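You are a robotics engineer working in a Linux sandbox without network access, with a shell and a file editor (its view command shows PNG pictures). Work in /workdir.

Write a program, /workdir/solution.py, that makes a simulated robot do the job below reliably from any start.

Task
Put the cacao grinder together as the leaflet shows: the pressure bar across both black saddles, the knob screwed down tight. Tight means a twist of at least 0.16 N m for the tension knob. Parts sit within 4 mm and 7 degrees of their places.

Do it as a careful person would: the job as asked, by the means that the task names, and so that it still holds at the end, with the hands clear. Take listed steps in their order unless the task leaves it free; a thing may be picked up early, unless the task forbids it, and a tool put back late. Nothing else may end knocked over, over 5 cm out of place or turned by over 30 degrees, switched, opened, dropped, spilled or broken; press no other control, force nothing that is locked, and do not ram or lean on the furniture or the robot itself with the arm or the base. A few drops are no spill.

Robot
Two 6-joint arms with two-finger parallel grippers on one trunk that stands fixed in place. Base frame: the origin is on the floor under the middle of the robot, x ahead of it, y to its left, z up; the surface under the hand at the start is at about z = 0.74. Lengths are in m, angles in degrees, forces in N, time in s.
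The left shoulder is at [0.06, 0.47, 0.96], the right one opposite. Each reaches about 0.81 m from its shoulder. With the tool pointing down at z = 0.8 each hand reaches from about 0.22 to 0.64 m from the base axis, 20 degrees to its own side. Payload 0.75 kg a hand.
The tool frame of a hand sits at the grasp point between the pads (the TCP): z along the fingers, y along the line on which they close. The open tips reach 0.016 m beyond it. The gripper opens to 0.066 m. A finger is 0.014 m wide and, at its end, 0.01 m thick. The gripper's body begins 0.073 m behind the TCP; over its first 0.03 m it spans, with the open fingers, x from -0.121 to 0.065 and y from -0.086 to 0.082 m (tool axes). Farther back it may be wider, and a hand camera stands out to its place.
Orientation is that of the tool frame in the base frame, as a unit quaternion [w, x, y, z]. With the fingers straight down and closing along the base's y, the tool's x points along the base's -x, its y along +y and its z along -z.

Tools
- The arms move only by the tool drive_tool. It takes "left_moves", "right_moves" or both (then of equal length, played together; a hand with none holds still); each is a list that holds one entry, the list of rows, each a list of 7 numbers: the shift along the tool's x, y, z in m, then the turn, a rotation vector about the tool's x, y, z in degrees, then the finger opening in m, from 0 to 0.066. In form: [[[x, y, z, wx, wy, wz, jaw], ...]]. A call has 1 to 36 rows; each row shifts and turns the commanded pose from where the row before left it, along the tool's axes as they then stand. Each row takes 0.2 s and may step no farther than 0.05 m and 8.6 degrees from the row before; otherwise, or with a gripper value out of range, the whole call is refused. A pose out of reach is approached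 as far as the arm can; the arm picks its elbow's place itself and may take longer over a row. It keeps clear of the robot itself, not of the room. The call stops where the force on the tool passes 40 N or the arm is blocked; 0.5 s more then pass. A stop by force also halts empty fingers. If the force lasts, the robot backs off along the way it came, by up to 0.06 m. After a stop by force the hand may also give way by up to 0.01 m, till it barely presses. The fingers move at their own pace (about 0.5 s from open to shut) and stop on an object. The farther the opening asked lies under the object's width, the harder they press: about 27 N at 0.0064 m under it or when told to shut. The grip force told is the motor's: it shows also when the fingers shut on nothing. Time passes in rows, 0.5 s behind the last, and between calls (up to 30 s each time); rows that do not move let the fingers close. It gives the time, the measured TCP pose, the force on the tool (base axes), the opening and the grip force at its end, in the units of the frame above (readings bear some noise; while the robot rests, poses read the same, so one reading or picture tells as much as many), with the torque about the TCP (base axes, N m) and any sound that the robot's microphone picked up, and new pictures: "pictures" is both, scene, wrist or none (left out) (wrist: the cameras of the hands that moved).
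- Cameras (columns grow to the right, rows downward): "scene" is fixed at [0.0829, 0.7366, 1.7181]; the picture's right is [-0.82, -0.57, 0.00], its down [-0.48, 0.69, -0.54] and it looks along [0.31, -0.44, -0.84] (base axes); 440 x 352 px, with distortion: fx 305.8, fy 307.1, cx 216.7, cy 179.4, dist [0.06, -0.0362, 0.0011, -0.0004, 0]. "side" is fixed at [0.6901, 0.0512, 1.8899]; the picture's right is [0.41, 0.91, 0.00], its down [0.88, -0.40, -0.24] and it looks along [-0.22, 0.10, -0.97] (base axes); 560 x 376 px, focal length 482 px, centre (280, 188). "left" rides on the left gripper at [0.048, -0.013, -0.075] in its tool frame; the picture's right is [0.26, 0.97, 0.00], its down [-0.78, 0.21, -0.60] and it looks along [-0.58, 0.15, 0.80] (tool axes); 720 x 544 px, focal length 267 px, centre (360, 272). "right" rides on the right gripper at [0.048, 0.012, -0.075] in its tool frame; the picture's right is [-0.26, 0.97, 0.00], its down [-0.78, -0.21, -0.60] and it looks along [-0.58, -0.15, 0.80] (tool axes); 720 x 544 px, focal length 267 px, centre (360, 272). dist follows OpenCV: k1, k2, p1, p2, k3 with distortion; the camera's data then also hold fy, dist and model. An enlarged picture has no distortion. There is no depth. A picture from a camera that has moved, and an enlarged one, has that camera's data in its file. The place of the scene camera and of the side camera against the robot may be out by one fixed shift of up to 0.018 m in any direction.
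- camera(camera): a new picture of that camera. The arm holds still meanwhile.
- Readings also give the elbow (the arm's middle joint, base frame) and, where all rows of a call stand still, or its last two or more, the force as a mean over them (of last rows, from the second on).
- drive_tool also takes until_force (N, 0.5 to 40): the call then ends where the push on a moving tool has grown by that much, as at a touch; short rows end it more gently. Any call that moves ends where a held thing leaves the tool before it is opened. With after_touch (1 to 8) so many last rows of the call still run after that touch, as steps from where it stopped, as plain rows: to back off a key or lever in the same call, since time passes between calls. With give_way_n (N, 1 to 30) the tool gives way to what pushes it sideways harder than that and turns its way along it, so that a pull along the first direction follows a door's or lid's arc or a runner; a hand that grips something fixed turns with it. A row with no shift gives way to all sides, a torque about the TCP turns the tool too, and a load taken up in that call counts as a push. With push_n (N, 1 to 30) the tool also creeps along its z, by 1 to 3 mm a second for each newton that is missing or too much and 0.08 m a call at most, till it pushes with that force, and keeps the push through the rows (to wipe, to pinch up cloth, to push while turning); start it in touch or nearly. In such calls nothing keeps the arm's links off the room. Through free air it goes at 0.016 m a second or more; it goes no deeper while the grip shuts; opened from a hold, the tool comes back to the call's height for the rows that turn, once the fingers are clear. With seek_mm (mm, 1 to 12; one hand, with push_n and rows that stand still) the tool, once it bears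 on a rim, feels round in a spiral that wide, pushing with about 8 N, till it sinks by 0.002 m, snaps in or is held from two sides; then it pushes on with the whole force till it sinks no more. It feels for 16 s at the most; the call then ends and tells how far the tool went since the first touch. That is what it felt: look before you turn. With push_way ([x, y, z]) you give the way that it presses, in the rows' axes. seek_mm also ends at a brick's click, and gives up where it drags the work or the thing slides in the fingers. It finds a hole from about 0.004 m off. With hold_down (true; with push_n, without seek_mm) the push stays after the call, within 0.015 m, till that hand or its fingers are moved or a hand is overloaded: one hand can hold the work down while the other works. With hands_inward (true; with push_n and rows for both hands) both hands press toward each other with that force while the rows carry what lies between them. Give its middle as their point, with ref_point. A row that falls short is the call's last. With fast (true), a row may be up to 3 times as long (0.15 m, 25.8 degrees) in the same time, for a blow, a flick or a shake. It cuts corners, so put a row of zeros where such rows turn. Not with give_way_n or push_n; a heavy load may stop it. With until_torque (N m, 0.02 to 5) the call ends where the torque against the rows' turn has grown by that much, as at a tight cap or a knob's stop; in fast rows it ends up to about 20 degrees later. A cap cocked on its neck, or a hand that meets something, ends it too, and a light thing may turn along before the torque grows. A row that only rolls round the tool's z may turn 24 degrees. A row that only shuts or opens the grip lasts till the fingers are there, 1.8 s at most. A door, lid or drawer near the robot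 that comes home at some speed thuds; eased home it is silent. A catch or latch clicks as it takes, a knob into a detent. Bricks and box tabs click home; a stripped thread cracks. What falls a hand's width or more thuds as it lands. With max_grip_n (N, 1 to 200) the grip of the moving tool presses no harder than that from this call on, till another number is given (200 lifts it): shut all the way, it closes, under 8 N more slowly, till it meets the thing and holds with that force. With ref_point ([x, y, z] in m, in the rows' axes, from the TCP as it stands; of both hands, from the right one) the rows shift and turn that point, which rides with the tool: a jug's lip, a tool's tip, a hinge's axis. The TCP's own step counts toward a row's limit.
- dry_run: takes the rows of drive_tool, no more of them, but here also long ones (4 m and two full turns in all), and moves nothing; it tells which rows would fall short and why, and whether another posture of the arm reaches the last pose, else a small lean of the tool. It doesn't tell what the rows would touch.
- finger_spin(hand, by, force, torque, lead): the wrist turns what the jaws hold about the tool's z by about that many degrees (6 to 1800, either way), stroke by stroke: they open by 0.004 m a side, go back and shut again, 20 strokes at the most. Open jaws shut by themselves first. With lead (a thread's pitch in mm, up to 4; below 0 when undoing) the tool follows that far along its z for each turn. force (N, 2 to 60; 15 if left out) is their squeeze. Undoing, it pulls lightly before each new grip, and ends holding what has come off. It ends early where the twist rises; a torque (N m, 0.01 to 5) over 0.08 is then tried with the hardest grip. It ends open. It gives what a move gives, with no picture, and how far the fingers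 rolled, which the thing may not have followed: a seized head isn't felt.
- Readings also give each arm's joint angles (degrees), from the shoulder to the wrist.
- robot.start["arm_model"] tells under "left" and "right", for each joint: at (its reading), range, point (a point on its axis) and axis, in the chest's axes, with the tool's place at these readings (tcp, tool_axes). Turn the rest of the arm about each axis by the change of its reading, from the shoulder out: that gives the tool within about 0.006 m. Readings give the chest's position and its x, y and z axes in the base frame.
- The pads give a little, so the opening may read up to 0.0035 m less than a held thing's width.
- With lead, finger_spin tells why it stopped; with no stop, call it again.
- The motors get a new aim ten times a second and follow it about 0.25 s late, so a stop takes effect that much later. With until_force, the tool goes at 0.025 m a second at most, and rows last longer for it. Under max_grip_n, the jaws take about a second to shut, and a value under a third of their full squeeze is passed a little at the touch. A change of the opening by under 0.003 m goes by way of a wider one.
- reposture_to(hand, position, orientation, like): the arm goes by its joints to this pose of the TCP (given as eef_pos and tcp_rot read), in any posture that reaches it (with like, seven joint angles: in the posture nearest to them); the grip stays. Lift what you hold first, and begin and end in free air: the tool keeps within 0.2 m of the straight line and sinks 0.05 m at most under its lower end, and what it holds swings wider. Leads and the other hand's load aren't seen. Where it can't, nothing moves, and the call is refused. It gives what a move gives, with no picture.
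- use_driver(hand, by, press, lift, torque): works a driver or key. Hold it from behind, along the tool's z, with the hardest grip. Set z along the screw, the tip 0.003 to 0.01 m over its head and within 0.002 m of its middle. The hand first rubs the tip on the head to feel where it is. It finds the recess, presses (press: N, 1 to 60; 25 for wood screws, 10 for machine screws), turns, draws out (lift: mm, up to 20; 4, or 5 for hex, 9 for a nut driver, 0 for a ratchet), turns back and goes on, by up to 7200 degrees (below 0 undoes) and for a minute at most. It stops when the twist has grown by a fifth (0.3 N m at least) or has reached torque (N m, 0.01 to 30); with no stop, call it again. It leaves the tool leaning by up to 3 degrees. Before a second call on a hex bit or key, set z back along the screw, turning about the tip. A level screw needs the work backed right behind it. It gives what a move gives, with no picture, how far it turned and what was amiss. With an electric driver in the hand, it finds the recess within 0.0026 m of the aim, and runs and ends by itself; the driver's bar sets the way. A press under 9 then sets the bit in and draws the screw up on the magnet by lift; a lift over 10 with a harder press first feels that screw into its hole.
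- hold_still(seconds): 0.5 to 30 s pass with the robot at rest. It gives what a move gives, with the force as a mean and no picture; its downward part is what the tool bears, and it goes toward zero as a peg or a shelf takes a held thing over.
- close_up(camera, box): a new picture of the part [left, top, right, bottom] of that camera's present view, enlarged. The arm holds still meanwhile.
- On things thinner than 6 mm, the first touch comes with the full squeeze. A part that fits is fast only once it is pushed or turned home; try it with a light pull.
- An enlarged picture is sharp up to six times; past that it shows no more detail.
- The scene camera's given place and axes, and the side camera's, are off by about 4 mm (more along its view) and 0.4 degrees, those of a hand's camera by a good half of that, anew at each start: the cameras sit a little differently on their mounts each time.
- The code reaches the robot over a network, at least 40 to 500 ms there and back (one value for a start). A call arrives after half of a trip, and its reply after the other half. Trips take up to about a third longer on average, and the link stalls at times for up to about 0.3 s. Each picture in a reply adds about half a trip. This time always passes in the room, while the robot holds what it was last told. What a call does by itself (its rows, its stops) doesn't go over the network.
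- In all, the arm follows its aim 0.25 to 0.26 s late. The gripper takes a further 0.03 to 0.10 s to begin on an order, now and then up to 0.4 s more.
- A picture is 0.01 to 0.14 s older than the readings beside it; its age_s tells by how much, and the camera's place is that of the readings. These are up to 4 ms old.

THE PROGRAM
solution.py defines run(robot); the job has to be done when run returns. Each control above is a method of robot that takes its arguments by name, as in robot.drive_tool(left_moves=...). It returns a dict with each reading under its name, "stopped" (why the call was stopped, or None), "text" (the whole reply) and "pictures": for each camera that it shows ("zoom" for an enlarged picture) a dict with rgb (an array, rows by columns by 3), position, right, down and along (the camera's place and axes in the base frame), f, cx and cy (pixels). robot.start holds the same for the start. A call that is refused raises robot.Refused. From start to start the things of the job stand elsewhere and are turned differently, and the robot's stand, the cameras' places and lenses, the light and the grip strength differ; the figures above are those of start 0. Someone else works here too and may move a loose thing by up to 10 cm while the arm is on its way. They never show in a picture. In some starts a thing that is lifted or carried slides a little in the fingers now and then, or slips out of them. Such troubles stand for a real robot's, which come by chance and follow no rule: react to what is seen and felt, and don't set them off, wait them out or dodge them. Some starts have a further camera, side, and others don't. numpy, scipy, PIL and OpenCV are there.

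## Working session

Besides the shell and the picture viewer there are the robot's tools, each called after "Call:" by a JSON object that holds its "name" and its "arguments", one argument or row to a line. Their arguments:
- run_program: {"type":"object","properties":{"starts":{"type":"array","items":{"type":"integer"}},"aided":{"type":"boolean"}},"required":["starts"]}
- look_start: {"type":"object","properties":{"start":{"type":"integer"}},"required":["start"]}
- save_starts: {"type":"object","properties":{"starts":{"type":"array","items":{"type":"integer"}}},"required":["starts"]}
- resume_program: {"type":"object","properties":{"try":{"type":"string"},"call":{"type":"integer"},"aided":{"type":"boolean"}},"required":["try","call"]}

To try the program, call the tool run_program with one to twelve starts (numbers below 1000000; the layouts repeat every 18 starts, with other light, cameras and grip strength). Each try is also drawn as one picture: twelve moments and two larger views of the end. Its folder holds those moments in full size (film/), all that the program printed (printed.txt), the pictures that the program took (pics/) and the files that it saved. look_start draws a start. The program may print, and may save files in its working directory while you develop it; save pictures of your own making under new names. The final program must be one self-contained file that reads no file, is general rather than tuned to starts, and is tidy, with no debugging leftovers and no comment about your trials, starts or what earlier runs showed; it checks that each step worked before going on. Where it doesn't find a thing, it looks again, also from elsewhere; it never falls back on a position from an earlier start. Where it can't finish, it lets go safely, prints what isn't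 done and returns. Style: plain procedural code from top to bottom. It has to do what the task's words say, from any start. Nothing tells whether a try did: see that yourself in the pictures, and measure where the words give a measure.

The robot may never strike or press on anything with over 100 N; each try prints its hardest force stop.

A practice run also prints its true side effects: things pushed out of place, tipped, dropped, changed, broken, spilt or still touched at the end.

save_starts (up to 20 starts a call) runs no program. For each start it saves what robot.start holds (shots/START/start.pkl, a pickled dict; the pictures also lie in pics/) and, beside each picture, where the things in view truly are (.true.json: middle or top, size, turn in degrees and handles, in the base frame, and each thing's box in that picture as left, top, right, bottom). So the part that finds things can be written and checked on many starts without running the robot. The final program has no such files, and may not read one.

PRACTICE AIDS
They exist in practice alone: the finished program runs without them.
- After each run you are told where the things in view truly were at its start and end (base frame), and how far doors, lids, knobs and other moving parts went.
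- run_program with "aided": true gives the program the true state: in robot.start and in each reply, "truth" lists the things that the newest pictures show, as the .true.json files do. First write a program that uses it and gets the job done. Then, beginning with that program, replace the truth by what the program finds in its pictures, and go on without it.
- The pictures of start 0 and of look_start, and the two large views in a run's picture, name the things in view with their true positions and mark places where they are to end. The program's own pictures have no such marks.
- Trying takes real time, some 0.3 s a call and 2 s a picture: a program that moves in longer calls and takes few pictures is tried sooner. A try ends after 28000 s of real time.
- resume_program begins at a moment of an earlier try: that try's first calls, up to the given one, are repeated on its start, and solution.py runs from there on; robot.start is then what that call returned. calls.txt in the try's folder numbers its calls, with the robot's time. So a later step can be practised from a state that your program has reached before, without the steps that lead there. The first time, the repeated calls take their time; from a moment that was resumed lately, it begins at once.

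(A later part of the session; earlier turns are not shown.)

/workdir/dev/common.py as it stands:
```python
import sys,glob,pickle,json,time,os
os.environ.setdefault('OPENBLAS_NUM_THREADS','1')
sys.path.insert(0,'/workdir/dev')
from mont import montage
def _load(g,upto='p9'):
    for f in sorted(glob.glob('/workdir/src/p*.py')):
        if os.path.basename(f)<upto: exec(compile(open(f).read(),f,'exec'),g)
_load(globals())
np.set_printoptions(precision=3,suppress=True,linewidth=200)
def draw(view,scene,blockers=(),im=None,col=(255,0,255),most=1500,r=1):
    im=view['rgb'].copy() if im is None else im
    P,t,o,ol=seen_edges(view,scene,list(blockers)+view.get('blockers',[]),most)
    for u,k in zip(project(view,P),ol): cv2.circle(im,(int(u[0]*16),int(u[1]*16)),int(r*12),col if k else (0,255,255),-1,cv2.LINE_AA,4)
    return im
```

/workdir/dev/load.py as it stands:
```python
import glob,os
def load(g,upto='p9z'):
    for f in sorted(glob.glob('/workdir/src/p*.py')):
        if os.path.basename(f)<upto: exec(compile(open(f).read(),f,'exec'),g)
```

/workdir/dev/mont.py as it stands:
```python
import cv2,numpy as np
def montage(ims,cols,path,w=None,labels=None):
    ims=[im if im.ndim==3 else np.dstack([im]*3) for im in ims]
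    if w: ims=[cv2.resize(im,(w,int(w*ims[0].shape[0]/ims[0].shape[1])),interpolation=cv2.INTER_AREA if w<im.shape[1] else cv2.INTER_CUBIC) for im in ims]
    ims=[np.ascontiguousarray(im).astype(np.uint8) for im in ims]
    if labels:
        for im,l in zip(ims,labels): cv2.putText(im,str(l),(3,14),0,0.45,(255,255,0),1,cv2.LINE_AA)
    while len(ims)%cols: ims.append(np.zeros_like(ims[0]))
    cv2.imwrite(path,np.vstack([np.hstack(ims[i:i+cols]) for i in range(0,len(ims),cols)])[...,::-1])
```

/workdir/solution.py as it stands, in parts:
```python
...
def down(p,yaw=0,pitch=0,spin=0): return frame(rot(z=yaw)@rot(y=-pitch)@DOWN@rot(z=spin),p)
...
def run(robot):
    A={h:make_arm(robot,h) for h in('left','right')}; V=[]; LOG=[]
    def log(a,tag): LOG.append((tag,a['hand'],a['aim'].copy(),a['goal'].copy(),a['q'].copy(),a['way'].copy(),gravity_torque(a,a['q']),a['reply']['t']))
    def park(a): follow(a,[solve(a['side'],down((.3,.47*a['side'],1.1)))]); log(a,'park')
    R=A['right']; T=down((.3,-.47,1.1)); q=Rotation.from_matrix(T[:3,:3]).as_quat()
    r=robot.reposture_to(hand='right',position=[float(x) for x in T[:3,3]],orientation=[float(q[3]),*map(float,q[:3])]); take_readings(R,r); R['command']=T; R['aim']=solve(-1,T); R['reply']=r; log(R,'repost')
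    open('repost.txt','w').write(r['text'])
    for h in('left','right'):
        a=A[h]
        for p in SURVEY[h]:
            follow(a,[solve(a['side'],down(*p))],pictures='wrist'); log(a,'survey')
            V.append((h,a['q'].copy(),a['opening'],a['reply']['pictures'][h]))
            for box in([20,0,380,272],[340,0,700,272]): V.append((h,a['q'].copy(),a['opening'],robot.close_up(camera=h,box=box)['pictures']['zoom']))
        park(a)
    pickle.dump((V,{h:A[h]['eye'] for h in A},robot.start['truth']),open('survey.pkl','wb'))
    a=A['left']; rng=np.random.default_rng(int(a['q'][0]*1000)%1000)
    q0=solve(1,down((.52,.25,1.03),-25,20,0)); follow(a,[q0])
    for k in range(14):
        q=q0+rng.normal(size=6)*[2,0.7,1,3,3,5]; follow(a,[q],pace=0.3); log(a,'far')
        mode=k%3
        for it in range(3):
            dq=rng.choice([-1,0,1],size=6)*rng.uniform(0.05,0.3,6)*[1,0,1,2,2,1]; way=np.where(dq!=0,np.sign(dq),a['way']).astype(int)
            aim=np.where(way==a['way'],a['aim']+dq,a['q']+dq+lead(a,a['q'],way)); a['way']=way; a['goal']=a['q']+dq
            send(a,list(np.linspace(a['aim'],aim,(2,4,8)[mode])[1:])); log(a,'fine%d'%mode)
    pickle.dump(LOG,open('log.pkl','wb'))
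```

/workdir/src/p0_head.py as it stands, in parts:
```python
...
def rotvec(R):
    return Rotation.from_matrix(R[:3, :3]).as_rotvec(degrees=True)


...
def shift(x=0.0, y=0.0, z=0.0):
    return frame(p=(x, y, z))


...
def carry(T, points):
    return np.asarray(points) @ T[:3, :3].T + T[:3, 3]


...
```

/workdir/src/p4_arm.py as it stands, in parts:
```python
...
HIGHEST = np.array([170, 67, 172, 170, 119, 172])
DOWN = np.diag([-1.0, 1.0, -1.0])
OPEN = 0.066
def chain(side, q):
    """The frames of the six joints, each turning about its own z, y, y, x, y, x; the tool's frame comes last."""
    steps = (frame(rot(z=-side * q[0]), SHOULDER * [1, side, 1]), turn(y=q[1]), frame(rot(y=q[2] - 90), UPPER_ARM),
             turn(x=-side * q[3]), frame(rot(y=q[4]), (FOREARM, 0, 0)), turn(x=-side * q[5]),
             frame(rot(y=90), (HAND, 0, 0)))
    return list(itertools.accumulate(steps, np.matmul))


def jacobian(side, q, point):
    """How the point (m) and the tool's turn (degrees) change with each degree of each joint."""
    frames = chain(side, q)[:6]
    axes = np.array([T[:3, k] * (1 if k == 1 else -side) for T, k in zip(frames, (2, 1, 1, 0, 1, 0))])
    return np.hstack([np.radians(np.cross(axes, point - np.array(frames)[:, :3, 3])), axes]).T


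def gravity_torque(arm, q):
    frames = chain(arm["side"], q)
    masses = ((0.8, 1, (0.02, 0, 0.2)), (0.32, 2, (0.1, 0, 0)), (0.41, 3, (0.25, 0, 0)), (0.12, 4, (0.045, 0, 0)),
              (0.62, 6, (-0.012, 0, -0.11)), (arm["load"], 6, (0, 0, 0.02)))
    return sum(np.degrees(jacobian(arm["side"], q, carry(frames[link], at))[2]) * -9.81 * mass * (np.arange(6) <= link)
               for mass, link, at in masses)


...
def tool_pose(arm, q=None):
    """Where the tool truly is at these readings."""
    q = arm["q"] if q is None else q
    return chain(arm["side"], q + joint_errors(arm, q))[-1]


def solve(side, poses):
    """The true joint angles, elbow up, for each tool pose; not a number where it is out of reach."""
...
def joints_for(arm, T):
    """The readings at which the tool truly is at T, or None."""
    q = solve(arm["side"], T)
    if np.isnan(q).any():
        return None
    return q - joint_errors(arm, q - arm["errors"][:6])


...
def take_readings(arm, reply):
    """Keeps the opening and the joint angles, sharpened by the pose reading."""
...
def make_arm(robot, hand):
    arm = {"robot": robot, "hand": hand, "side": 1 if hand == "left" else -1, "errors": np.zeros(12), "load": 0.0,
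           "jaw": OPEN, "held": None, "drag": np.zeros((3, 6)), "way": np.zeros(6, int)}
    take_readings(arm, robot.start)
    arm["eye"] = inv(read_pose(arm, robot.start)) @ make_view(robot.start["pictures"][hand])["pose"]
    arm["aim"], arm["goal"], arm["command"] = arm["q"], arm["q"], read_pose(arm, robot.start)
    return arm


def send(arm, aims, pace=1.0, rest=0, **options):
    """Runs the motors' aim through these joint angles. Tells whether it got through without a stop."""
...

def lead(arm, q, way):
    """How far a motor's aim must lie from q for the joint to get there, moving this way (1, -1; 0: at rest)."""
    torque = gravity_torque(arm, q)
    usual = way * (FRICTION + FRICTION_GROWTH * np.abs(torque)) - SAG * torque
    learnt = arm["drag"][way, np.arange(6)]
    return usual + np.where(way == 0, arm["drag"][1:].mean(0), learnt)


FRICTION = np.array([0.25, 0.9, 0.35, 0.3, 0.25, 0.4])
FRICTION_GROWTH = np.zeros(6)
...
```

Call:
{"name": "run_program", "arguments": {
  "starts": [0,1,3,5,7,10],
  "aided": true
}}

```text
start 0: the program ran to its end; ended at 175 s after 111 calls; force stops 0; side effects: none; picture: runs/008_start0/film.png
truly, at the start (base frame, m): grinder base middle [0.525, 0.322, 0.858], turned 86.0 degrees; grinder drum middle [0.568, 0.579, 0.79], turned -157.0 degrees; thrust ring middle [0.293, 0.5, 0.758], turned -142.0 degrees; runner cradle middle [0.544, 0.112, 0.783], turned -90.0 degrees; stone runner middle [0.398, 0.536, 0.78], turned 98.0 degrees; runner saddle middle [0.405, -0.085, 0.766], turned 89.0 degrees; drum scraper middle [0.639, -0.08, 0.758], turned -67.0 degrees; spring seat middle [0.296, 0.56, 0.758], turned 144.0 degrees; stone runner middle [0.385, 0.742, 0.78], turned -11.0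 degrees; runner saddle middle [0.511, -0.14, 0.759], turned 49.0 degrees; drum scraper middle [0.472, -0.033, 0.759], turned -125.0 degrees; spring seat middle [0.362, -0.011, 0.758], turned 106.0 degrees; pressure bar middle [0.333, 0.17, 0.759], turned -117.0 degrees; pressure spring middle [0.303, 0.394, 0.764], turned -92.0 degrees; tension knob middle [0.294, 0.349, 0.766], turned -111.0 degrees; scraper holder middle [0.554, -0.033, 0.774], turned -90.0 degrees
truly, at the end (base frame, m): grinder base middle [0.525, 0.322, 0.858], turned 86.0 degrees; grinder drum middle [0.568, 0.579, 0.79], turned -157.0 degrees; thrust ring middle [0.293, 0.5, 0.758], turned -142.0 degrees; runner cradle middle [0.544, 0.112, 0.783], turned -90.0 degrees; stone runner middle [0.398, 0.536, 0.78], turned 98.0 degrees; runner saddle middle [0.405, -0.085, 0.766], turned 89.0 degrees; drum scraper middle [0.639, -0.08, 0.758], turned -67.0 degrees; spring seat middle [0.296, 0.56, 0.758], turned 144.0 degrees; stone runner middle [0.385, 0.742, 0.78], turned -11.0 degrees; runner saddle middle [0.511, -0.14, 0.759], turned 49.0 degrees; drum scraper middle [0.472, -0.033, 0.759], turned -125.0 degrees; spring seat middle [0.362, -0.011, 0.758], turned 106.0 degrees; pressure bar middle [0.333, 0.17, 0.759], turned -117.0 degrees; pressure spring middle [0.303, 0.394, 0.764], turned -92.0 degrees; tension knob middle [0.294, 0.349, 0.766], turned -111.0 degrees; green cutting board middle [0.47, 0.327, 0.747], turned -90.0 degrees

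start 1: the program ran to its end; ended at 148 s after 111 calls; force stops 0; side effects: none; picture: runs/008_start1/film.png
truly, at the start (base frame, m): grinder base middle [0.517, 0.167, 0.858], turned -91.0 degrees; grinder drum middle [0.541, 0.47, 0.79], turned -67.0 degrees; thrust ring middle [0.314, 0.154, 0.758], turned 177.0 degrees; runner cradle middle [0.547, -0.049, 0.783], turned -91.0 degrees; stone runner middle [0.341, 0.309, 0.78], turned 10.0 degrees; runner saddle middle [0.418, -0.021, 0.773], turned -91.0 degrees; drum scraper middle [0.526, -0.268, 0.754], turned 76.0 degrees; spring seat middle [0.652, 0.246, 0.758], turned -120.0 degrees; stone runner middle [0.313, 0.427, 0.78], turned 34.0 degrees; runner saddle middle [0.314, -0.117, 0.773], turned 79.0 degrees; drum scraper middle [0.668, -0.107, 0.779], turned -58.0 degrees; spring seat middle [0.674, 0.159, 0.744], turned -176.0 degrees; pressure bar middle [0.356, -0.1, 0.759], turned -91.0 degrees; pressure spring middle [0.311, 0.112, 0.764], turned 12.0 degrees; tension knob middle [0.312, 0.225, 0.766], turned 48.0 degrees; green cutting board middle [0.477, 0.168, 0.747], turned -91.0 degrees
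truly, at the end (base frame, m): grinder base middle [0.517, 0.167, 0.858], turned -91.0 degrees; grinder drum middle [0.541, 0.47, 0.79], turned -67.0 degrees; thrust ring middle [0.314, 0.154, 0.758], turned 177.0 degrees; runner cradle middle [0.547, -0.049, 0.783], turned -91.0 degrees; stone runner middle [0.341, 0.309, 0.78], turned 10.0 degrees; runner saddle middle [0.418, -0.021, 0.773], turned -91.0 degrees; drum scraper middle [0.526, -0.268, 0.754], turned 76.0 degrees; spring seat middle [0.652, 0.246, 0.758], turned -120.0 degrees; stone runner middle [0.313, 0.427, 0.78], turned 34.0 degrees; runner saddle middle [0.314, -0.117, 0.773], turned 79.0 degrees; drum scraper middle [0.668, -0.107, 0.779], turned -58.0 degrees; spring seat middle [0.674, 0.159, 0.744], turned -176.0 degrees; pressure bar middle [0.356, -0.1, 0.759], turned -91.0 degrees; pressure spring middle [0.311, 0.112, 0.764], turned 12.0 degrees; tension knob middle [0.312, 0.225, 0.766], turned 48.0 degrees; green cutting board middle [0.477, 0.168, 0.747], turned -91.0 degrees

start 3: the program ran to its end; ended at 149 s after 111 calls; force stops 0; side effects: none; picture: runs/008_start3/film.png
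truly, at the start (base frame, m): grinder base middle [0.462, 0.16, 0.858], turned -90.0 degrees; grinder drum middle [0.483, 0.395, 0.79], turned -90.0 degrees; thrust ring middle [0.327, 0.181, 0.758], turned 104.0 degrees; runner cradle middle [0.498, -0.055, 0.783], turned -90.0 degrees; stone runner middle [0.392, 0.552, 0.78], turned -6.0 degrees; runner saddle middle [0.385, -0.216, 0.773], turned 39.0 degrees; drum scraper middle [0.579, -0.222, 0.759], turned -27.0 degrees; spring seat middle [0.61, 0.184, 0.752], turned 122.0 degrees; stone runner middle [0.281, 0.324, 0.78], turned 160.0 degrees; runner saddle middle [0.622, -0.118, 0.759], turned 78.0 degrees; drum scraper middle [0.617, 0.044, 0.779], turned 57.0 degrees; spring seat middle [0.372, -0.148, 0.758], turned -39.0 degrees; pressure bar middle [0.296, 0.076, 0.759], turned 105.0 degrees; pressure spring middle [0.469, 0.516, 0.764], turned 144.0 degrees; tension knob middle [0.359, -0.03, 0.766], turned 63.0 degrees; green cutting board middle [0.423, 0.16, 0.747], turned -90.0 degrees
truly, at the end (base frame, m): grinder base middle [0.462, 0.16, 0.858], turned -90.0 degrees; grinder drum middle [0.483, 0.395, 0.79], turned -90.0 degrees; thrust ring middle [0.327, 0.181, 0.758], turned 104.0 degrees; runner cradle middle [0.498, -0.055, 0.783], turned -90.0 degrees; stone runner middle [0.392, 0.552, 0.78], turned -6.0 degrees; runner saddle middle [0.385, -0.216, 0.773], turned 39.0 degrees; drum scraper middle [0.579, -0.222, 0.759], turned -27.0 degrees; spring seat middle [0.61, 0.184, 0.752], turned 122.0 degrees; stone runner middle [0.281, 0.324, 0.78], turned 160.0 degrees; runner saddle middle [0.622, -0.118, 0.759], turned 78.0 degrees; drum scraper middle [0.617, 0.044, 0.779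], turned 57.0 degrees; spring seat middle [0.372, -0.148, 0.758], turned -39.0 degrees; pressure bar middle [0.296, 0.076, 0.759], turned 105.0 degrees; pressure spring middle [0.469, 0.516, 0.764], turned 144.0 degrees; tension knob middle [0.359, -0.03, 0.766], turned 63.0 degrees; green cutting board middle [0.423, 0.16, 0.747], turned -90.0 degrees

start 5: the program ran to its end; ended at 190 s after 111 calls; force stops 0; side effects: none; picture: runs/008_start5/film.png
truly, at the start (base frame, m): grinder base middle [0.512, 0.21, 0.858], turned -90.0 degrees; grinder drum middle [0.533, 0.445, 0.79], turned -90.0 degrees; thrust ring middle [0.387, 0.341, 0.758], turned 174.0 degrees; runner cradle middle [0.54, -0.024, 0.783], turned 96.0 degrees; stone runner middle [0.386, 0.696, 0.766], turned -28.0 degrees; runner saddle middle [0.299, 0.094, 0.773], turned 99.0 degrees; drum scraper middle [0.588, -0.213, 0.758], turned -53.0 degrees; spring seat middle [0.643, 0.095, 0.758], turned -159.0 degrees; stone runner middle [0.373, 0.419, 0.78], turned -115.0 degrees; runner saddle middle [0.357, -0.005, 0.773], turned -160.0 degrees; drum scraper middle [0.608, -0.264, 0.745], turned 160.0 degrees; spring seat middle [0.382, -0.098, 0.758], turned -37.0 degrees; pressure bar middle [0.411, -0.167, 0.759], turned 171.0 degrees; pressure spring middle [0.299, 0.297, 0.764], turned -17.0 degrees; tension knob middle [0.388, 0.055, 0.766], turned -59.0 degrees; green cutting board middle [0.473, 0.21, 0.747], turned -90.0 degrees
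truly, at the end (base frame, m): grinder base middle [0.512, 0.21, 0.858], turned -90.0 degrees; grinder drum middle [0.533, 0.445, 0.79], turned -90.0 degrees; thrust ring middle [0.387, 0.341, 0.758], turned 174.0 degrees; runner cradle middle [0.54, -0.024, 0.783], turned 96.0 degrees; stone runner middle [0.386, 0.696, 0.766], turned -28.0 degrees; runner saddle middle [0.299, 0.094, 0.773], turned 99.0 degrees; drum scraper middle [0.588, -0.213, 0.758], turned -53.0 degrees; spring seat middle [0.643, 0.095, 0.758], turned -159.0 degrees; stone runner middle [0.373, 0.419, 0.78], turned -115.0 degrees; runner saddle middle [0.357, -0.005, 0.773], turned -160.0 degrees; drum scraper middle [0.608, -0.264, 0.745], turned 160.0 degrees; spring seat middle [0.382, -0.098, 0.758], turned -37.0 degrees; pressure bar middle [0.411, -0.167, 0.759], turned 171.0 degrees; pressure spring middle [0.299, 0.297, 0.764], turned -17.0 degrees; tension knob middle [0.388, 0.055, 0.766], turned -59.0 degrees; green cutting board middle [0.473, 0.21, 0.747], turned -90.0 degrees

start 7: the program ran to its end; ended at 191 s after 111 calls; force stops 0; side effects: none; picture: runs/008_start7/film.png
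truly, at the start (base frame, m): grinder base middle [0.634, 0.232, 0.858], turned 3.0 degrees; grinder drum middle [0.603, 0.54, 0.79], turned -116.0 degrees; thrust ring middle [0.692, 0.375, 0.758], turned -135.0 degrees; runner cradle middle [0.607, 0.033, 0.783], turned -89.0 degrees; stone runner middle [0.447, 0.717, 0.765], turned -97.0 degrees; runner saddle middle [0.47, 0.264, 0.773], turned -25.0 degrees; drum scraper middle [0.576, -0.177, 0.757], turned -140.0 degrees; spring seat middle [0.362, 0.377, 0.758], turned 50.0 degrees; stone runner middle [0.435, 0.411, 0.78], turned 82.0 degrees; runner saddle middle [0.387, 0.119, 0.773], turned -7.0 degrees; drum scraper middle [0.453, -0.12, 0.759], turned 77.0 degrees; spring seat middle [0.346, 0.434, 0.758], turned 127.0 degrees; pressure bar middle [0.393, 0.232, 0.759], turned -70.0 degrees; pressure spring middle [0.629, 0.389, 0.764], turned 18.0 degrees; tension knob middle [0.368, -0.037, 0.766], turned 128.0 degrees; scraper holder middle [0.619, -0.112, 0.774], turned -89.0 degrees
truly, at the end (base frame, m): grinder base middle [0.634, 0.232, 0.858], turned 3.0 degrees; grinder drum middle [0.603, 0.54, 0.79], turned -116.0 degrees; thrust ring middle [0.692, 0.375, 0.758], turned -135.0 degrees; runner cradle middle [0.607, 0.033, 0.783], turned -89.0 degrees; stone runner middle [0.454, 0.774, 0.765], turned -96.0 degrees; runner saddle middle [0.47, 0.264, 0.773], turned -25.0 degrees; drum scraper middle [0.576, -0.177, 0.757], turned -140.0 degrees; spring seat middle [0.362, 0.377, 0.758], turned 50.0 degrees; stone runner middle [0.435, 0.411, 0.78], turned 82.0 degrees; runner saddle middle [0.387, 0.119, 0.773], turned -7.0 degrees; drum scraper middle [0.453, -0.12, 0.759], turned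 77.0 degrees; spring seat middle [0.346, 0.434, 0.758], turned 127.0 degrees; pressure bar middle [0.393, 0.232, 0.759], turned -70.0 degrees; pressure spring middle [0.629, 0.389, 0.764], turned 18.0 degrees; tension knob middle [0.368, -0.037, 0.766], turned 128.0 degrees; green cutting board middle [0.528, 0.246, 0.747], turned -89.0 degrees

start 10: the program ran to its end; ended at 164 s after 111 calls; force stops 0; side effects: none; picture: runs/008_start10/film.png
truly, at the start (base frame, m): grinder base middle [0.512, 0.11, 0.858], turned -90.0 degrees; grinder drum middle [0.557, 0.406, 0.79], turned -139.0 degrees; thrust ring middle [0.425, -0.031, 0.758], turned 1.0 degrees; runner cradle middle [0.583, -0.109, 0.783], turned 5.0 degrees; stone runner middle [0.373, 0.273, 0.78], turned -85.0 degrees; runner saddle middle [0.314, -0.135, 0.773], turned -109.0 degrees; drum scraper middle [0.396, -0.277, 0.759], turned 134.0 degrees; spring seat middle [0.675, 0.14, 0.744], turned -19.0 degrees; stone runner middle [0.393, 0.614, 0.766], turned 73.0 degrees; runner saddle middle [0.46, -0.337, 0.748], turned 1.0 degrees; drum scraper middle [0.4, -0.089, 0.759], turned 58.0 degrees; spring seat middle [0.306, 0.132, 0.758], turned 146.0 degrees; pressure bar middle [0.358, -0.16, 0.759], turned -90.0 degrees; pressure spring middle [0.305, 0.476, 0.764], turned 115.0 degrees; tension knob middle [0.485, -0.236, 0.766], turned -94.0 degrees; runner rest middle [0.358, 0.41, 0.759], turned -90.0 degrees
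truly, at the end (base frame, m): grinder base middle [0.512, 0.11, 0.858], turned -90.0 degrees; grinder drum middle [0.557, 0.406, 0.79], turned -139.0 degrees; thrust ring middle [0.425, -0.031, 0.758], turned 1.0 degrees; runner cradle middle [0.583, -0.109, 0.783], turned 5.0 degrees; stone runner middle [0.373, 0.273, 0.78], turned -85.0 degrees; runner saddle middle [0.314, -0.135, 0.773], turned -109.0 degrees; drum scraper middle [0.396, -0.277, 0.759], turned 134.0 degrees; spring seat middle [0.675, 0.14, 0.744], turned -19.0 degrees; stone runner middle [0.393, 0.614, 0.766], turned 73.0 degrees; runner saddle middle [0.46, -0.337, 0.748], turned 1.0 degrees; drum scraper middle [0.4, -0.089, 0.759], turned 58.0 degrees; spring seat middle [0.306, 0.132, 0.758], turned 146.0 degrees; pressure bar middle [0.358, -0.16, 0.759], turned -90.0 degrees; pressure spring middle [0.305, 0.476, 0.764], turned 115.0 degrees; tension knob middle [0.485, -0.236, 0.766], turned -94.0 degrees; green cutting board middle [0.473, 0.11, 0.747], turned -90.0 degrees
```

```bash
cd /workdir; cat runs/008_start0/repost.txt | head -30; cat > dev/t19.py <<'E'
from common import *
np.set_printoptions(precision=2)
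L={s:pickle.load(open(f'/workdir/runs/008_start{s}/log.pkl','rb')) for s in(0,1,3,5,7,10)}
for s,l in L.items(): print(s,'repost',l[0][2]-l[0][4],l[0][7])
for j in range(6):
    print('joint',j)
    for h in('left','right'):
        row=[]
        for s,l in L.items():
            D=np.array([(e[2][j]-e[4][j],e[5][j],e[6][j]) for e in l if e[0] in('survey','park','far') and e[1]==h])
            A=np.c_[np.ones(len(D)),D[:,1]]; x=np.linalg.lstsq(A,D[:,0],rcond=None)[0]; row.append('%5.2f±%4.2f(%.2f)'%(*x,np.std(D[:,0]-A@x)))
        print('  ',h[0],' '.join(row))
for m in range(3):
    E=np.array([e[4]-e[3] for l in L.values() for e in l if e[0]=='fine%d'%m]); print('fine',m,np.sqrt((E**2).mean(0)),np.median(abs(E),0))
E=np.array([e[4]-e[3] for l in L.values() for e in l if e[0]=='far']); print('far',np.sqrt((E**2).mean(0)),np.median(abs(E),0))
for e,f in list(zip(L[3],L[3][1:]))[20:40]: print(f[0],'want',f[3]-e[4],'got',f[4]-e[4],'lag',f[2]-f[4])
E
cd dev; python t19.py
```

```text
t: 2.0
left_eef_pos: [0.2818, 0.2152, 1.146]
left_tcp_rot: [-0.003, 0.0, 1.0, 0.003]
left_wrist_force: [-0.2, -1.1, 0.7]
left_torque: [0.11, 0.01, 0.01]
left_gripper_width: 0.0657
left_gripper_force: 0.1
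left_joint angles: [48.9, -1.5, 0.0, 75.2, 0.0, 106.8, 48.9]
left_elbow: [0.0923, 0.4288, 1.2605]
right_eef_pos: [0.304, -0.469, 1.0952]
right_tcp_rot: [-0.012, -0.001, 1.0, 0.001]
right_wrist_force: [9.0, 0.7, 6.0]
right_torque: [-0.05, 0.19, -0.02]
right_gripper_width: 0.0659
right_gripper_force: 0.0
right_joint angles: [0.1, -20.6, 0.0, 104.2, 0.2, 97.7, 0.0]
right_elbow: [0.0093, -0.4687, 1.261]
chest position: [0.0002, -0.0001, 0.9602]
chest axes: [[1.0, -0.0001, 0.0], [0.0001, 1.0, 0.0], [0.0, 0.0, 1.0]]0 repost [-0.1  -1.5   0.31 -0.16 -0.16 -0.  ] 2.0
1 repost [-0.16 -1.47  0.21  0.01  0.02 -0.12] 1.8
3 repost [-0.22 -1.26 -0.06 -0.12  0.32 -0.21] 1.9
5 repost [-0.25 -1.36  0.15  0.01  0.16 -0.33] 2.0
7 repost [-0.19 -1.27  0.09 -0.21  0.46 -0.1 ] 2.0
10 repost [-0.46 -1.33  0.22  0.11 -0.17 -0.42] 1.9
joint 0
   l  0.26±0.18(0.23)  0.25±0.14(0.20)  0.40±0.07(0.31)  0.28±0.13(0.27)  0.26±0.15(0.20) -0.34±0.24(0.19)
   r -0.11±0.22(0.03)  0.07±0.34(0.20)  0.04±0.21(0.14)  0.02±0.27(0.12) -0.01±0.23(0.10) -0.07±0.23(0.19)
joint 1
   l -0.72±1.10(0.24) -0.54±1.02(0.28) -0.29±0.96(0.36) -0.38±0.98(0.31) -0.71±0.99(0.27) -0.81±0.90(0.32)
   r -0.99±1.25(0.43) -1.27±1.04(0.51) -1.14±1.15(0.35) -1.11±0.98(0.47) -1.21±1.09(0.56) -0.94±0.93(0.52)
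joint 2
   l -0.13±0.50(0.31) -0.03±0.44(0.23) -0.39±0.58(0.34) -0.26±0.43(0.36)  0.08±0.50(0.28) -0.21±0.41(0.47)
   r -0.98±0.91(0.48) -0.38±0.46(0.35) -0.71±0.75(0.32) -0.51±0.40(0.30) -0.39±0.51(0.52) -0.66±0.31(0.78)
joint 3
   l -0.38±0.13(0.28) -0.55±0.17(0.34) -0.69±0.12(0.35) -0.63±0.10(0.37) -0.47±0.13(0.27)  0.91±0.15(0.28)
   r  0.07±0.26(0.22)  0.01±0.29(0.31)  0.06±0.31(0.29)  0.03±0.27(0.19) -0.01±0.25(0.20)  0.05±0.29(0.26)
joint 4
   l -0.10±0.35(0.17) -0.22±0.35(0.22)  0.01±0.35(0.29) -0.02±0.27(0.26) -0.37±0.25(0.18) -0.09±0.25(0.32)
   r -0.01±0.23(0.33) -0.12±0.24(0.33) -0.12±0.01(0.20) -0.11±0.42(0.30) -0.08±0.25(0.26)  0.10±0.41(0.43)
joint 5
   l  0.32±0.33(0.26)  0.41±0.15(0.26)  0.46±0.18(0.34)  0.21±0.19(0.34)  0.36±0.22(0.28) -0.21±0.18(0.21)
   r -0.15±0.33(0.09)  0.04±0.41(0.14)  0.01±0.40(0.09) -0.03±0.27(0.16) -0.05±0.31(0.15) -0.19±0.47(0.19)
fine 0 [0.1  0.08 0.23 0.19 0.29 0.17] [0.06 0.03 0.1  0.11 0.18 0.11]
fine 1 [0.09 0.11 0.22 0.16 0.22 0.17] [0.07 0.05 0.1  0.08 0.14 0.12]
fine 2 [0.11 0.11 0.28 0.22 0.28 0.21] [0.07 0.07 0.14 0.15 0.21 0.13]
far [0.17 0.27 0.26 0.17 0.25 0.21] [0.1  0.17 0.17 0.12 0.17 0.14]
fine0 want [ 0.27  0.    0.   -0.4   0.16  0.14] got [ 0.09  0.03  0.24 -0.47  0.3   0.11] lag [ 0.45  0.61  0.35 -0.91  0.21  0.56]
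fine0 want [ 0.    0.    0.13  0.37  0.6  -0.1 ] got [ 0.09 -0.01  0.37  0.29  0.23 -0.2 ] lag [ 0.37  0.62  0.11 -0.47  0.59  0.34]
fine0 want [-0.09  0.    0.11  0.    0.37  0.14] got [-0.01 -0.    0.29  0.36  0.39 -0.09] lag [ 0.4   0.63 -0.07 -0.83  0.56  0.75]
far want [-2.21 -0.54  0.12 -0.8   2.39  1.95] got [-1.9  -0.02  0.48 -0.69  2.28  1.87] lag [ 0.17 -1.45  0.01 -0.92  0.46  0.6 ]
fine1 want [ 0.    0.    0.07  0.37 -0.57  0.24] got [-0.1  -0.07  0.08  0.49 -0.95  0.27] lag [ 0.27 -1.38  0.   -0.66 -0.31  0.57]
fine1 want [ 0.    0.    0.   -0.49  0.   -0.26] got [-0.01 -0.06  0.06 -0.29 -0.13 -0.47] lag [ 0.28 -1.32 -0.06 -1.06 -0.18  0.45]
fine1 want [-0.13  0.    0.    0.54 -0.29 -0.29] got [-0.05  0.02 -0.07  0.5  -0.11 -0.09] lag [ 0.21 -1.34  0.01 -0.51 -0.36  0.24]
far want [-0.02  0.76 -2.93  0.57  1.87  7.36] got [-0.1   0.62 -2.76  0.82  2.01  7.44] lag [ 0.4   0.78 -0.82 -0.79  0.27  0.49]
fine2 want [0.   0.   0.17 0.57 0.26 0.  ] got [0.11 0.   0.83 0.31 0.13 0.19] lag [ 0.28  0.78 -0.47 -0.53  0.4   0.3 ]
fine2 want [ 0.    0.    0.22 -0.15  0.33 -0.2 ] got [-0.07  0.05  0.08 -0.09  0.62 -0.6 ] lag [ 0.36  0.73 -0.32 -0.92  0.11  0.64]
fine2 want [ 0.18  0.    0.    0.   -0.6  -0.21] got [ 0.05  0.17 -0.03 -0.1  -0.9   0.08] lag [ 0.4   0.56 -0.3  -0.81 -0.39  0.36]
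far want [ 4.47 -0.1   2.04  1.98  5.31 -6.23] got [ 4.13 -0.1   2.22  1.9   5.03 -6.37] lag [ 0.61 -0.92  0.01 -0.59  0.61  0.38]
fine0 want [ 0.07  0.    0.    0.27 -0.52  0.  ] got [ 0.24 -0.04  0.02  0.09 -0.78 -0.18] lag [ 0.45 -0.87 -0.   -0.41 -0.43  0.57]
fine0 want [-0.27  0.    0.    0.32  0.    0.  ] got [-0.12 -0.02  0.1   0.29 -0.46 -0.03] lag [ 0.16 -0.86 -0.11 -0.38  0.03  0.6 ]
fine0 want [ 0.    0.    0.2  -0.44  0.41 -0.09] got [-0.1  -0.01 -0.02 -0.44  0.95  0.01] lag [ 0.27 -0.85  0.11 -0.87 -0.06  0.5 ]
far want [-3.21  0.42 -2.21 -3.99 -5.28 -4.09] got [-3.07  0.44 -2.27 -4.06 -5.68 -4.02] lag [ 0.18  0.69 -0.68 -0.79 -0.3   0.24]
fine1 want [ 0.    0.    0.    0.48  0.   -0.15] got [-0.12  0.03 -0.06  0.27 -0.2  -0.09] lag [ 0.31  0.66 -0.62 -0.42 -0.1   0.19]
fine1 want [ 0.   0.   0.  -0.2  0.   0.3] got [-0.04 -0.02 -0.03 -0.26 -0.1   0.39] lag [ 0.35  0.68 -0.58 -0.77 -0.    0.44]
fine1 want [ 0.    0.   -0.23  0.    0.    0.29] got [ 0.03  0.19 -0.4   0.06  0.1  -0.  ] lag [ 0.32  0.49 -0.41 -0.83 -0.11  0.73]
far want [ 1.52 -0.39  0.17  2.97  2.89  4.91] got [ 1.5  -0.02  0.32  2.9   2.93  4.68] lag [ 0.46 -1.29 -0.05 -0.56  0.44  0.76]
```

```bash
cd /workdir; cat > dev/t20.py <<'E'
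from common import *
np.set_printoptions(precision=2)
L=[e for f in sorted(glob.glob('/workdir/runs/%s_start*/log.pkl'%sys.argv[1])) for e in pickle.load(open(f,'rb')) if e[0] in('survey','park','far') and e[1][0] in sys.argv[2]]
for j in range(6):
    D=np.array([(e[2][j]-e[4][j],e[5][j],e[6][j]) for e in L])
    for A in(np.c_[D[:,1],-D[:,2]],np.c_[D[:,1],-D[:,2],D[:,1]*abs(D[:,2])],np.c_[D[:,1],-D[:,2],D[:,1]*abs(D[:,2]),np.ones(len(D))]):
        x=np.linalg.lstsq(A,D[:,0],rcond=None)[0]; print(j,x,'%.2f'%np.std(D[:,0]-A@x),end=' | ')
    print()
for e in L[:8]+L[16:24]: print(e[3].round(0),'lag',e[2]-e[4],e[5],e[6][1:3])
E
cd dev; python t20.py 008 r
```

```text
0 [0.25 0.  ] 0.16 | 0 [0.25 0.   0.  ] 0.16 | 0 [ 0.25  0.    0.   -0.01] 0.16 | 
1 [1.15 0.18] 0.33 | 1 [0.77 0.18 0.06] 0.30 | 1 [0.78 0.19 0.06 0.04] 0.30 | 
2 [0.56 0.16] 0.55 | 2 [-0.44  0.16  0.27] 0.55 | 2 [-0.53  0.61  0.3   1.63] 0.55 | 
3 [0.23 0.59] 0.24 | 3 [ 0.03 -4.17  5.97] 0.16 | 3 [-0.12 -7.62  9.95 -0.17] 0.13 | 
4 [0.24 0.39] 0.35 | 4 [0.22 0.32 0.17] 0.35 | 4 [ 0.25  0.61 -0.07  0.04] 0.35 | 
5 [0.38 5.02] 0.16 | 5 [0.35 5.82 2.94] 0.17 | 5 [ 0.38  4.55  0.83 -0.04] 0.16 | 
[ 32.  -8. 101.   0.  87.  32.] lag [ 0.09  0.34 -1.05 -0.08 -0.5   0.05] [ 1  1 -1 -1 -1  1] [3.82 3.53]
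[59. 26. 55. -1. 86. 59.] lag [ 0.13  0.17 -1.84 -0.12  0.25  0.17] [ 1  1 -1 -1 -1  1] [7.19 3.62]
[ 58.  25.  60. -19.  78.  69.] lag [-0.28 -2.44 -0.3  -0.55 -0.31  0.23] [-1 -1  1 -1 -1  1] [7.21 3.67]
[40. 33. 48. -0. 71. 40.] lag [-0.38  0.82 -2.78  0.65  0.16 -0.59] [-1  1 -1  1 -1 -1] [7.81 3.79]
[17. 29. 52. -0. 94. 17.] lag [-0.36 -2.59 -0.41  0.09  0.47 -0.44] [-1 -1  1  1  1 -1] [7.44 3.58]
[ 25.  33.  53.   0.  54. 150.] lag [ 0.1  -0.3  -0.02  0.05 -0.78  0.12] [ 1  1  1 -1 -1  1] [7.92 3.81]
[  40.   18.   71.   17.   72. -103.] lag [ 0.13 -2.47  0.01  0.27  0.11 -0.43] [ 1 -1  1  1  1 -1] [6.5  3.67]
[  0. -22. 105.   0.  98.   0.] lag [-0.27 -1.45  0.37 -0.23  0.09  0.35] [-1 -1  1 -1  1  1] [2.19 3.54]
[ 32.  -8. 101.   0.  87.  32.] lag [ 0.17  0.53 -1.17  0.07 -0.17  0.16] [ 1  1 -1  1 -1  1] [3.81 3.54]
[59. 26. 55. -1. 86. 59.] lag [ 0.37  0.05 -1.7  -0.28  0.11  0.59] [ 1  1 -1 -1 -1  1] [7.2  3.62]
[ 58.  25.  60. -19.  78.  69.] lag [ 0.1  -2.65  0.42 -0.57 -0.56  0.41] [-1 -1  1 -1 -1  1] [7.23 3.67]
[40. 33. 48. -0. 71. 40.] lag [-0.47 -0.55 -0.4   0.71 -0.64 -0.84] [-1  1 -1  1 -1 -1] [7.91 3.78]
[17. 29. 52. -0. 94. 17.] lag [-0.52 -1.55 -1.99  0.11  1.36 -0.66] [-1 -1  1  1  1 -1] [7.36 3.58]
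[ 25.  33.  53.   0.  54. 150.] lag [ 0.08 -0.07 -0.58  0.13 -0.29 -0.02] [ 1  1 -1 -1 -1  1] [7.87 3.83]
[  40.   18.   71.   17.   72. -103.] lag [ 0.04 -2.27 -0.19  0.48  0.24 -0.47] [ 1 -1  1  1  1 -1] [6.51 3.66]
[  0. -22. 105.   0.  98.   0.] lag [-0.31 -1.03  0.35 -0.27 -0.07  0.29] [-1 -1  1 -1  1  1] [2.18 3.54]
```

```bash
cd /workdir; python - <<'E'
s=open('src/p4_arm.py').read()
a=s.index('def lead(')
s=s[:a]+'''def sync(arm, q):
    """Goes to these joint angles by an absolute order, after which the robot's commanded pose is known exactly."""
    T = chain(arm["side"], q + lead(arm, q, 0))[-1]
    x, y, z, w = Rotation.from_matrix(T[:3, :3]).as_quat().tolist()
    arm["reply"] = arm["robot"].reposture_to(hand=arm["hand"], position=T[:3, 3].tolist(), orientation=[w, x, y, z],
                                             like=np.insert(q, 2, 0).tolist())
    take_readings(arm, arm["reply"])
    arm["aim"], arm["command"], arm["way"] = q + lead(arm, q, 0), T, np.zeros(6)


def lead(arm, q, way):
    """How far the motors' aim must lie from q for each joint to get there, moving this way (0: at rest)."""
    torque = gravity_torque(arm, q)
    return way * (FRICTION + FRICTION_GROWTH * np.abs(torque)) - SAG * torque


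def follow(arm, path, pace=1.0, **options):
    """Moves the joints through these readings, leading each by its friction."""
    aims, last = [], arm["q"]
    for q in path:
        arm["way"] = np.where(np.abs(q - last) > 0.05, np.sign(q - last), 0)
        aims.append(q + lead(arm, q, arm["way"]))
        last = q
    arm["goal"] = last
    return send(arm, aims, pace, **options)


def settle(arm, T, point, within=0.5 * MM, height=1.5 * MM, tries=6):
    """Corrects by the readings until this point of the tool is where T puts it. Gives the distance left."""
    tolerance = np.array([within, within, height, 1.0, 1.0, 0.7]) * 0.5
    for attempt in range(tries + 1):
        now = tool_pose(arm)
        miss = np.r_[carry(T, point) - carry(now, point), rotvec(T @ inv(now))]
        if attempt == tries or norm(miss / tolerance) < 2.2:
            return norm(miss[:2])
        slopes = jacobian(arm["side"], arm["q"], carry(now, point)) / tolerance[:, None]
        best = None
        for used in itertools.product((0, 1), repeat=6):
            step = np.linalg.solve((slopes * used).T @ (slopes * used) + np.eye(6), (slopes * used).T @ (miss / tolerance))
            turning_back = np.sign(step) != arm["way"]
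            scatter = used * SCATTER * (1 + 0.7 * turning_back)
            cost = norm(miss / tolerance - slopes @ step) ** 2 + norm(slopes * scatter) ** 2
            if any(used) and (best is None or cost < best[0]):
                best = cost, step
        step = best[1]
        way = np.sign(step.round(6))
        fresh = arm["q"] + step + lead(arm, arm["q"], way * 0.9)
        aim = np.where((way == arm["way"]) & (way != 0), arm["aim"] + step, fresh)
        arm["way"], arm["goal"] = way, arm["q"] + step
        if not send(arm, np.linspace(arm["aim"], aim, 3)[1:]):
            return np.inf
'''
s=s.replace('''DOWN = np.diag''','''FRICTION, FRICTION_GROWTH = np.array([0.25, 0.7, 0.45, 0.25, 0.28, 0.36]), np.array([0, 0.06, 0, 0, 0, 0])
SAG, SCATTER = np.array([0, 0.18, 0.1, 0.5, 0.3, 0]), np.array([0.04, 0.1, 0.12, 0.1, 0.12, 0.1])
DOWN = np.diag''')
s=s.replace('''"drag": np.zeros((3, 6)), "way": np.zeros(6, int)}''','''"way": np.zeros(6)}''')
open('src/p4_arm.py','w').write(s)
s=open('solution.py').read()
a=s.index("    R=A['right']; T="); b=s.index("    for h in('left','right'):\n        a=A[h]")
s=s[:a]+"    for a in A.values(): sync(a,solve(a['side'],down((.3,.47*a['side'],1.1))))\n"+s[b:]
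a=s.index("    q0=solve(1,down((.52")
s=s[:a]+'''    real=robot.drive_tool; n=[0]
    def counted(**k): n[0]+=1; return real(**k)
    a['robot']=type('R',(),{'drive_tool':staticmethod(counted)})
    out=open('settle.txt','w')
    for k in range(10):
        q=np.array([25,0,(75,55,42,33,27)[k%5],0,0,0.])+rng.normal(size=6)*[5,0,1,10,0,30]; q[1]=(82-q[2])*0.62+8+rng.normal()*1.5; q[4]=180-q[1]-q[2]-rng.uniform(15,35)
        if k%2: follow(a,[q+[0,-2,-4,0,0,0]])
        follow(a,[q]); log(a,'far')
        for it in range(2): send(a,[],rest=3); log(a,'rest')
        T=shift(*rng.normal(size=2)*0.003,-0.02)@tool_pose(a,q); g=joints_for(a,T)
        if g is None: continue
        follow(a,[g],pace=0.2); log(a,'near'); pt=np.array([0,0,0.02]); e0=(carry(tool_pose(a),pt)-carry(T,pt))*1000; n[0]=0
        e=settle(a,T,pt); log(a,'settled'); P=tool_pose(a); c=n[0]
        way=np.array([0,1,0,0,0,0]); q1=a['q']+[0,0.6,0,0,0,0]; follow(a,[a['q']+[0,0.3,0,0,0,0],q1]); log(a,'dip')
        print(round(q[2]),e0.round(1),c,((carry(P,pt)-carry(T,pt))*1000).round(1),round(gap(P,T)[1],1),'dip',((carry(tool_pose(a),pt)-carry(tool_pose(a,q1),pt))*1000).round(1),round(P[2,3],3),file=out)
    pickle.dump(LOG,open('log.pkl','wb'))
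'''
open('solution.py','w').write(s)
E
cd dev; python - <<'E'
from common import *
for q2 in(75,55,42,33,27):
    q1=(82-q2)*0.62+8
    for t in(15,35): print(q2,chain(1,np.array([25,q1+3,q2,0,180-q1-q2-t,0.]))[-1][:3,3])
E
```

```text
75 [0.494 0.268 1.036]
75 [0.552 0.241 1.062]
55 [0.542 0.245 1.04 ]
55 [0.6   0.218 1.066]
42 [0.566 0.234 1.037]
42 [0.625 0.207 1.062]
33 [0.58  0.228 1.031]
33 [0.638 0.2   1.057]
27 [0.587 0.224 1.026]
27 [0.645 0.197 1.052]
```

```bash
cd /workdir; sed -i 's/\*0.62+8+rng/*0.62+5+rng/' solution.py
```

```text
(no output)
```

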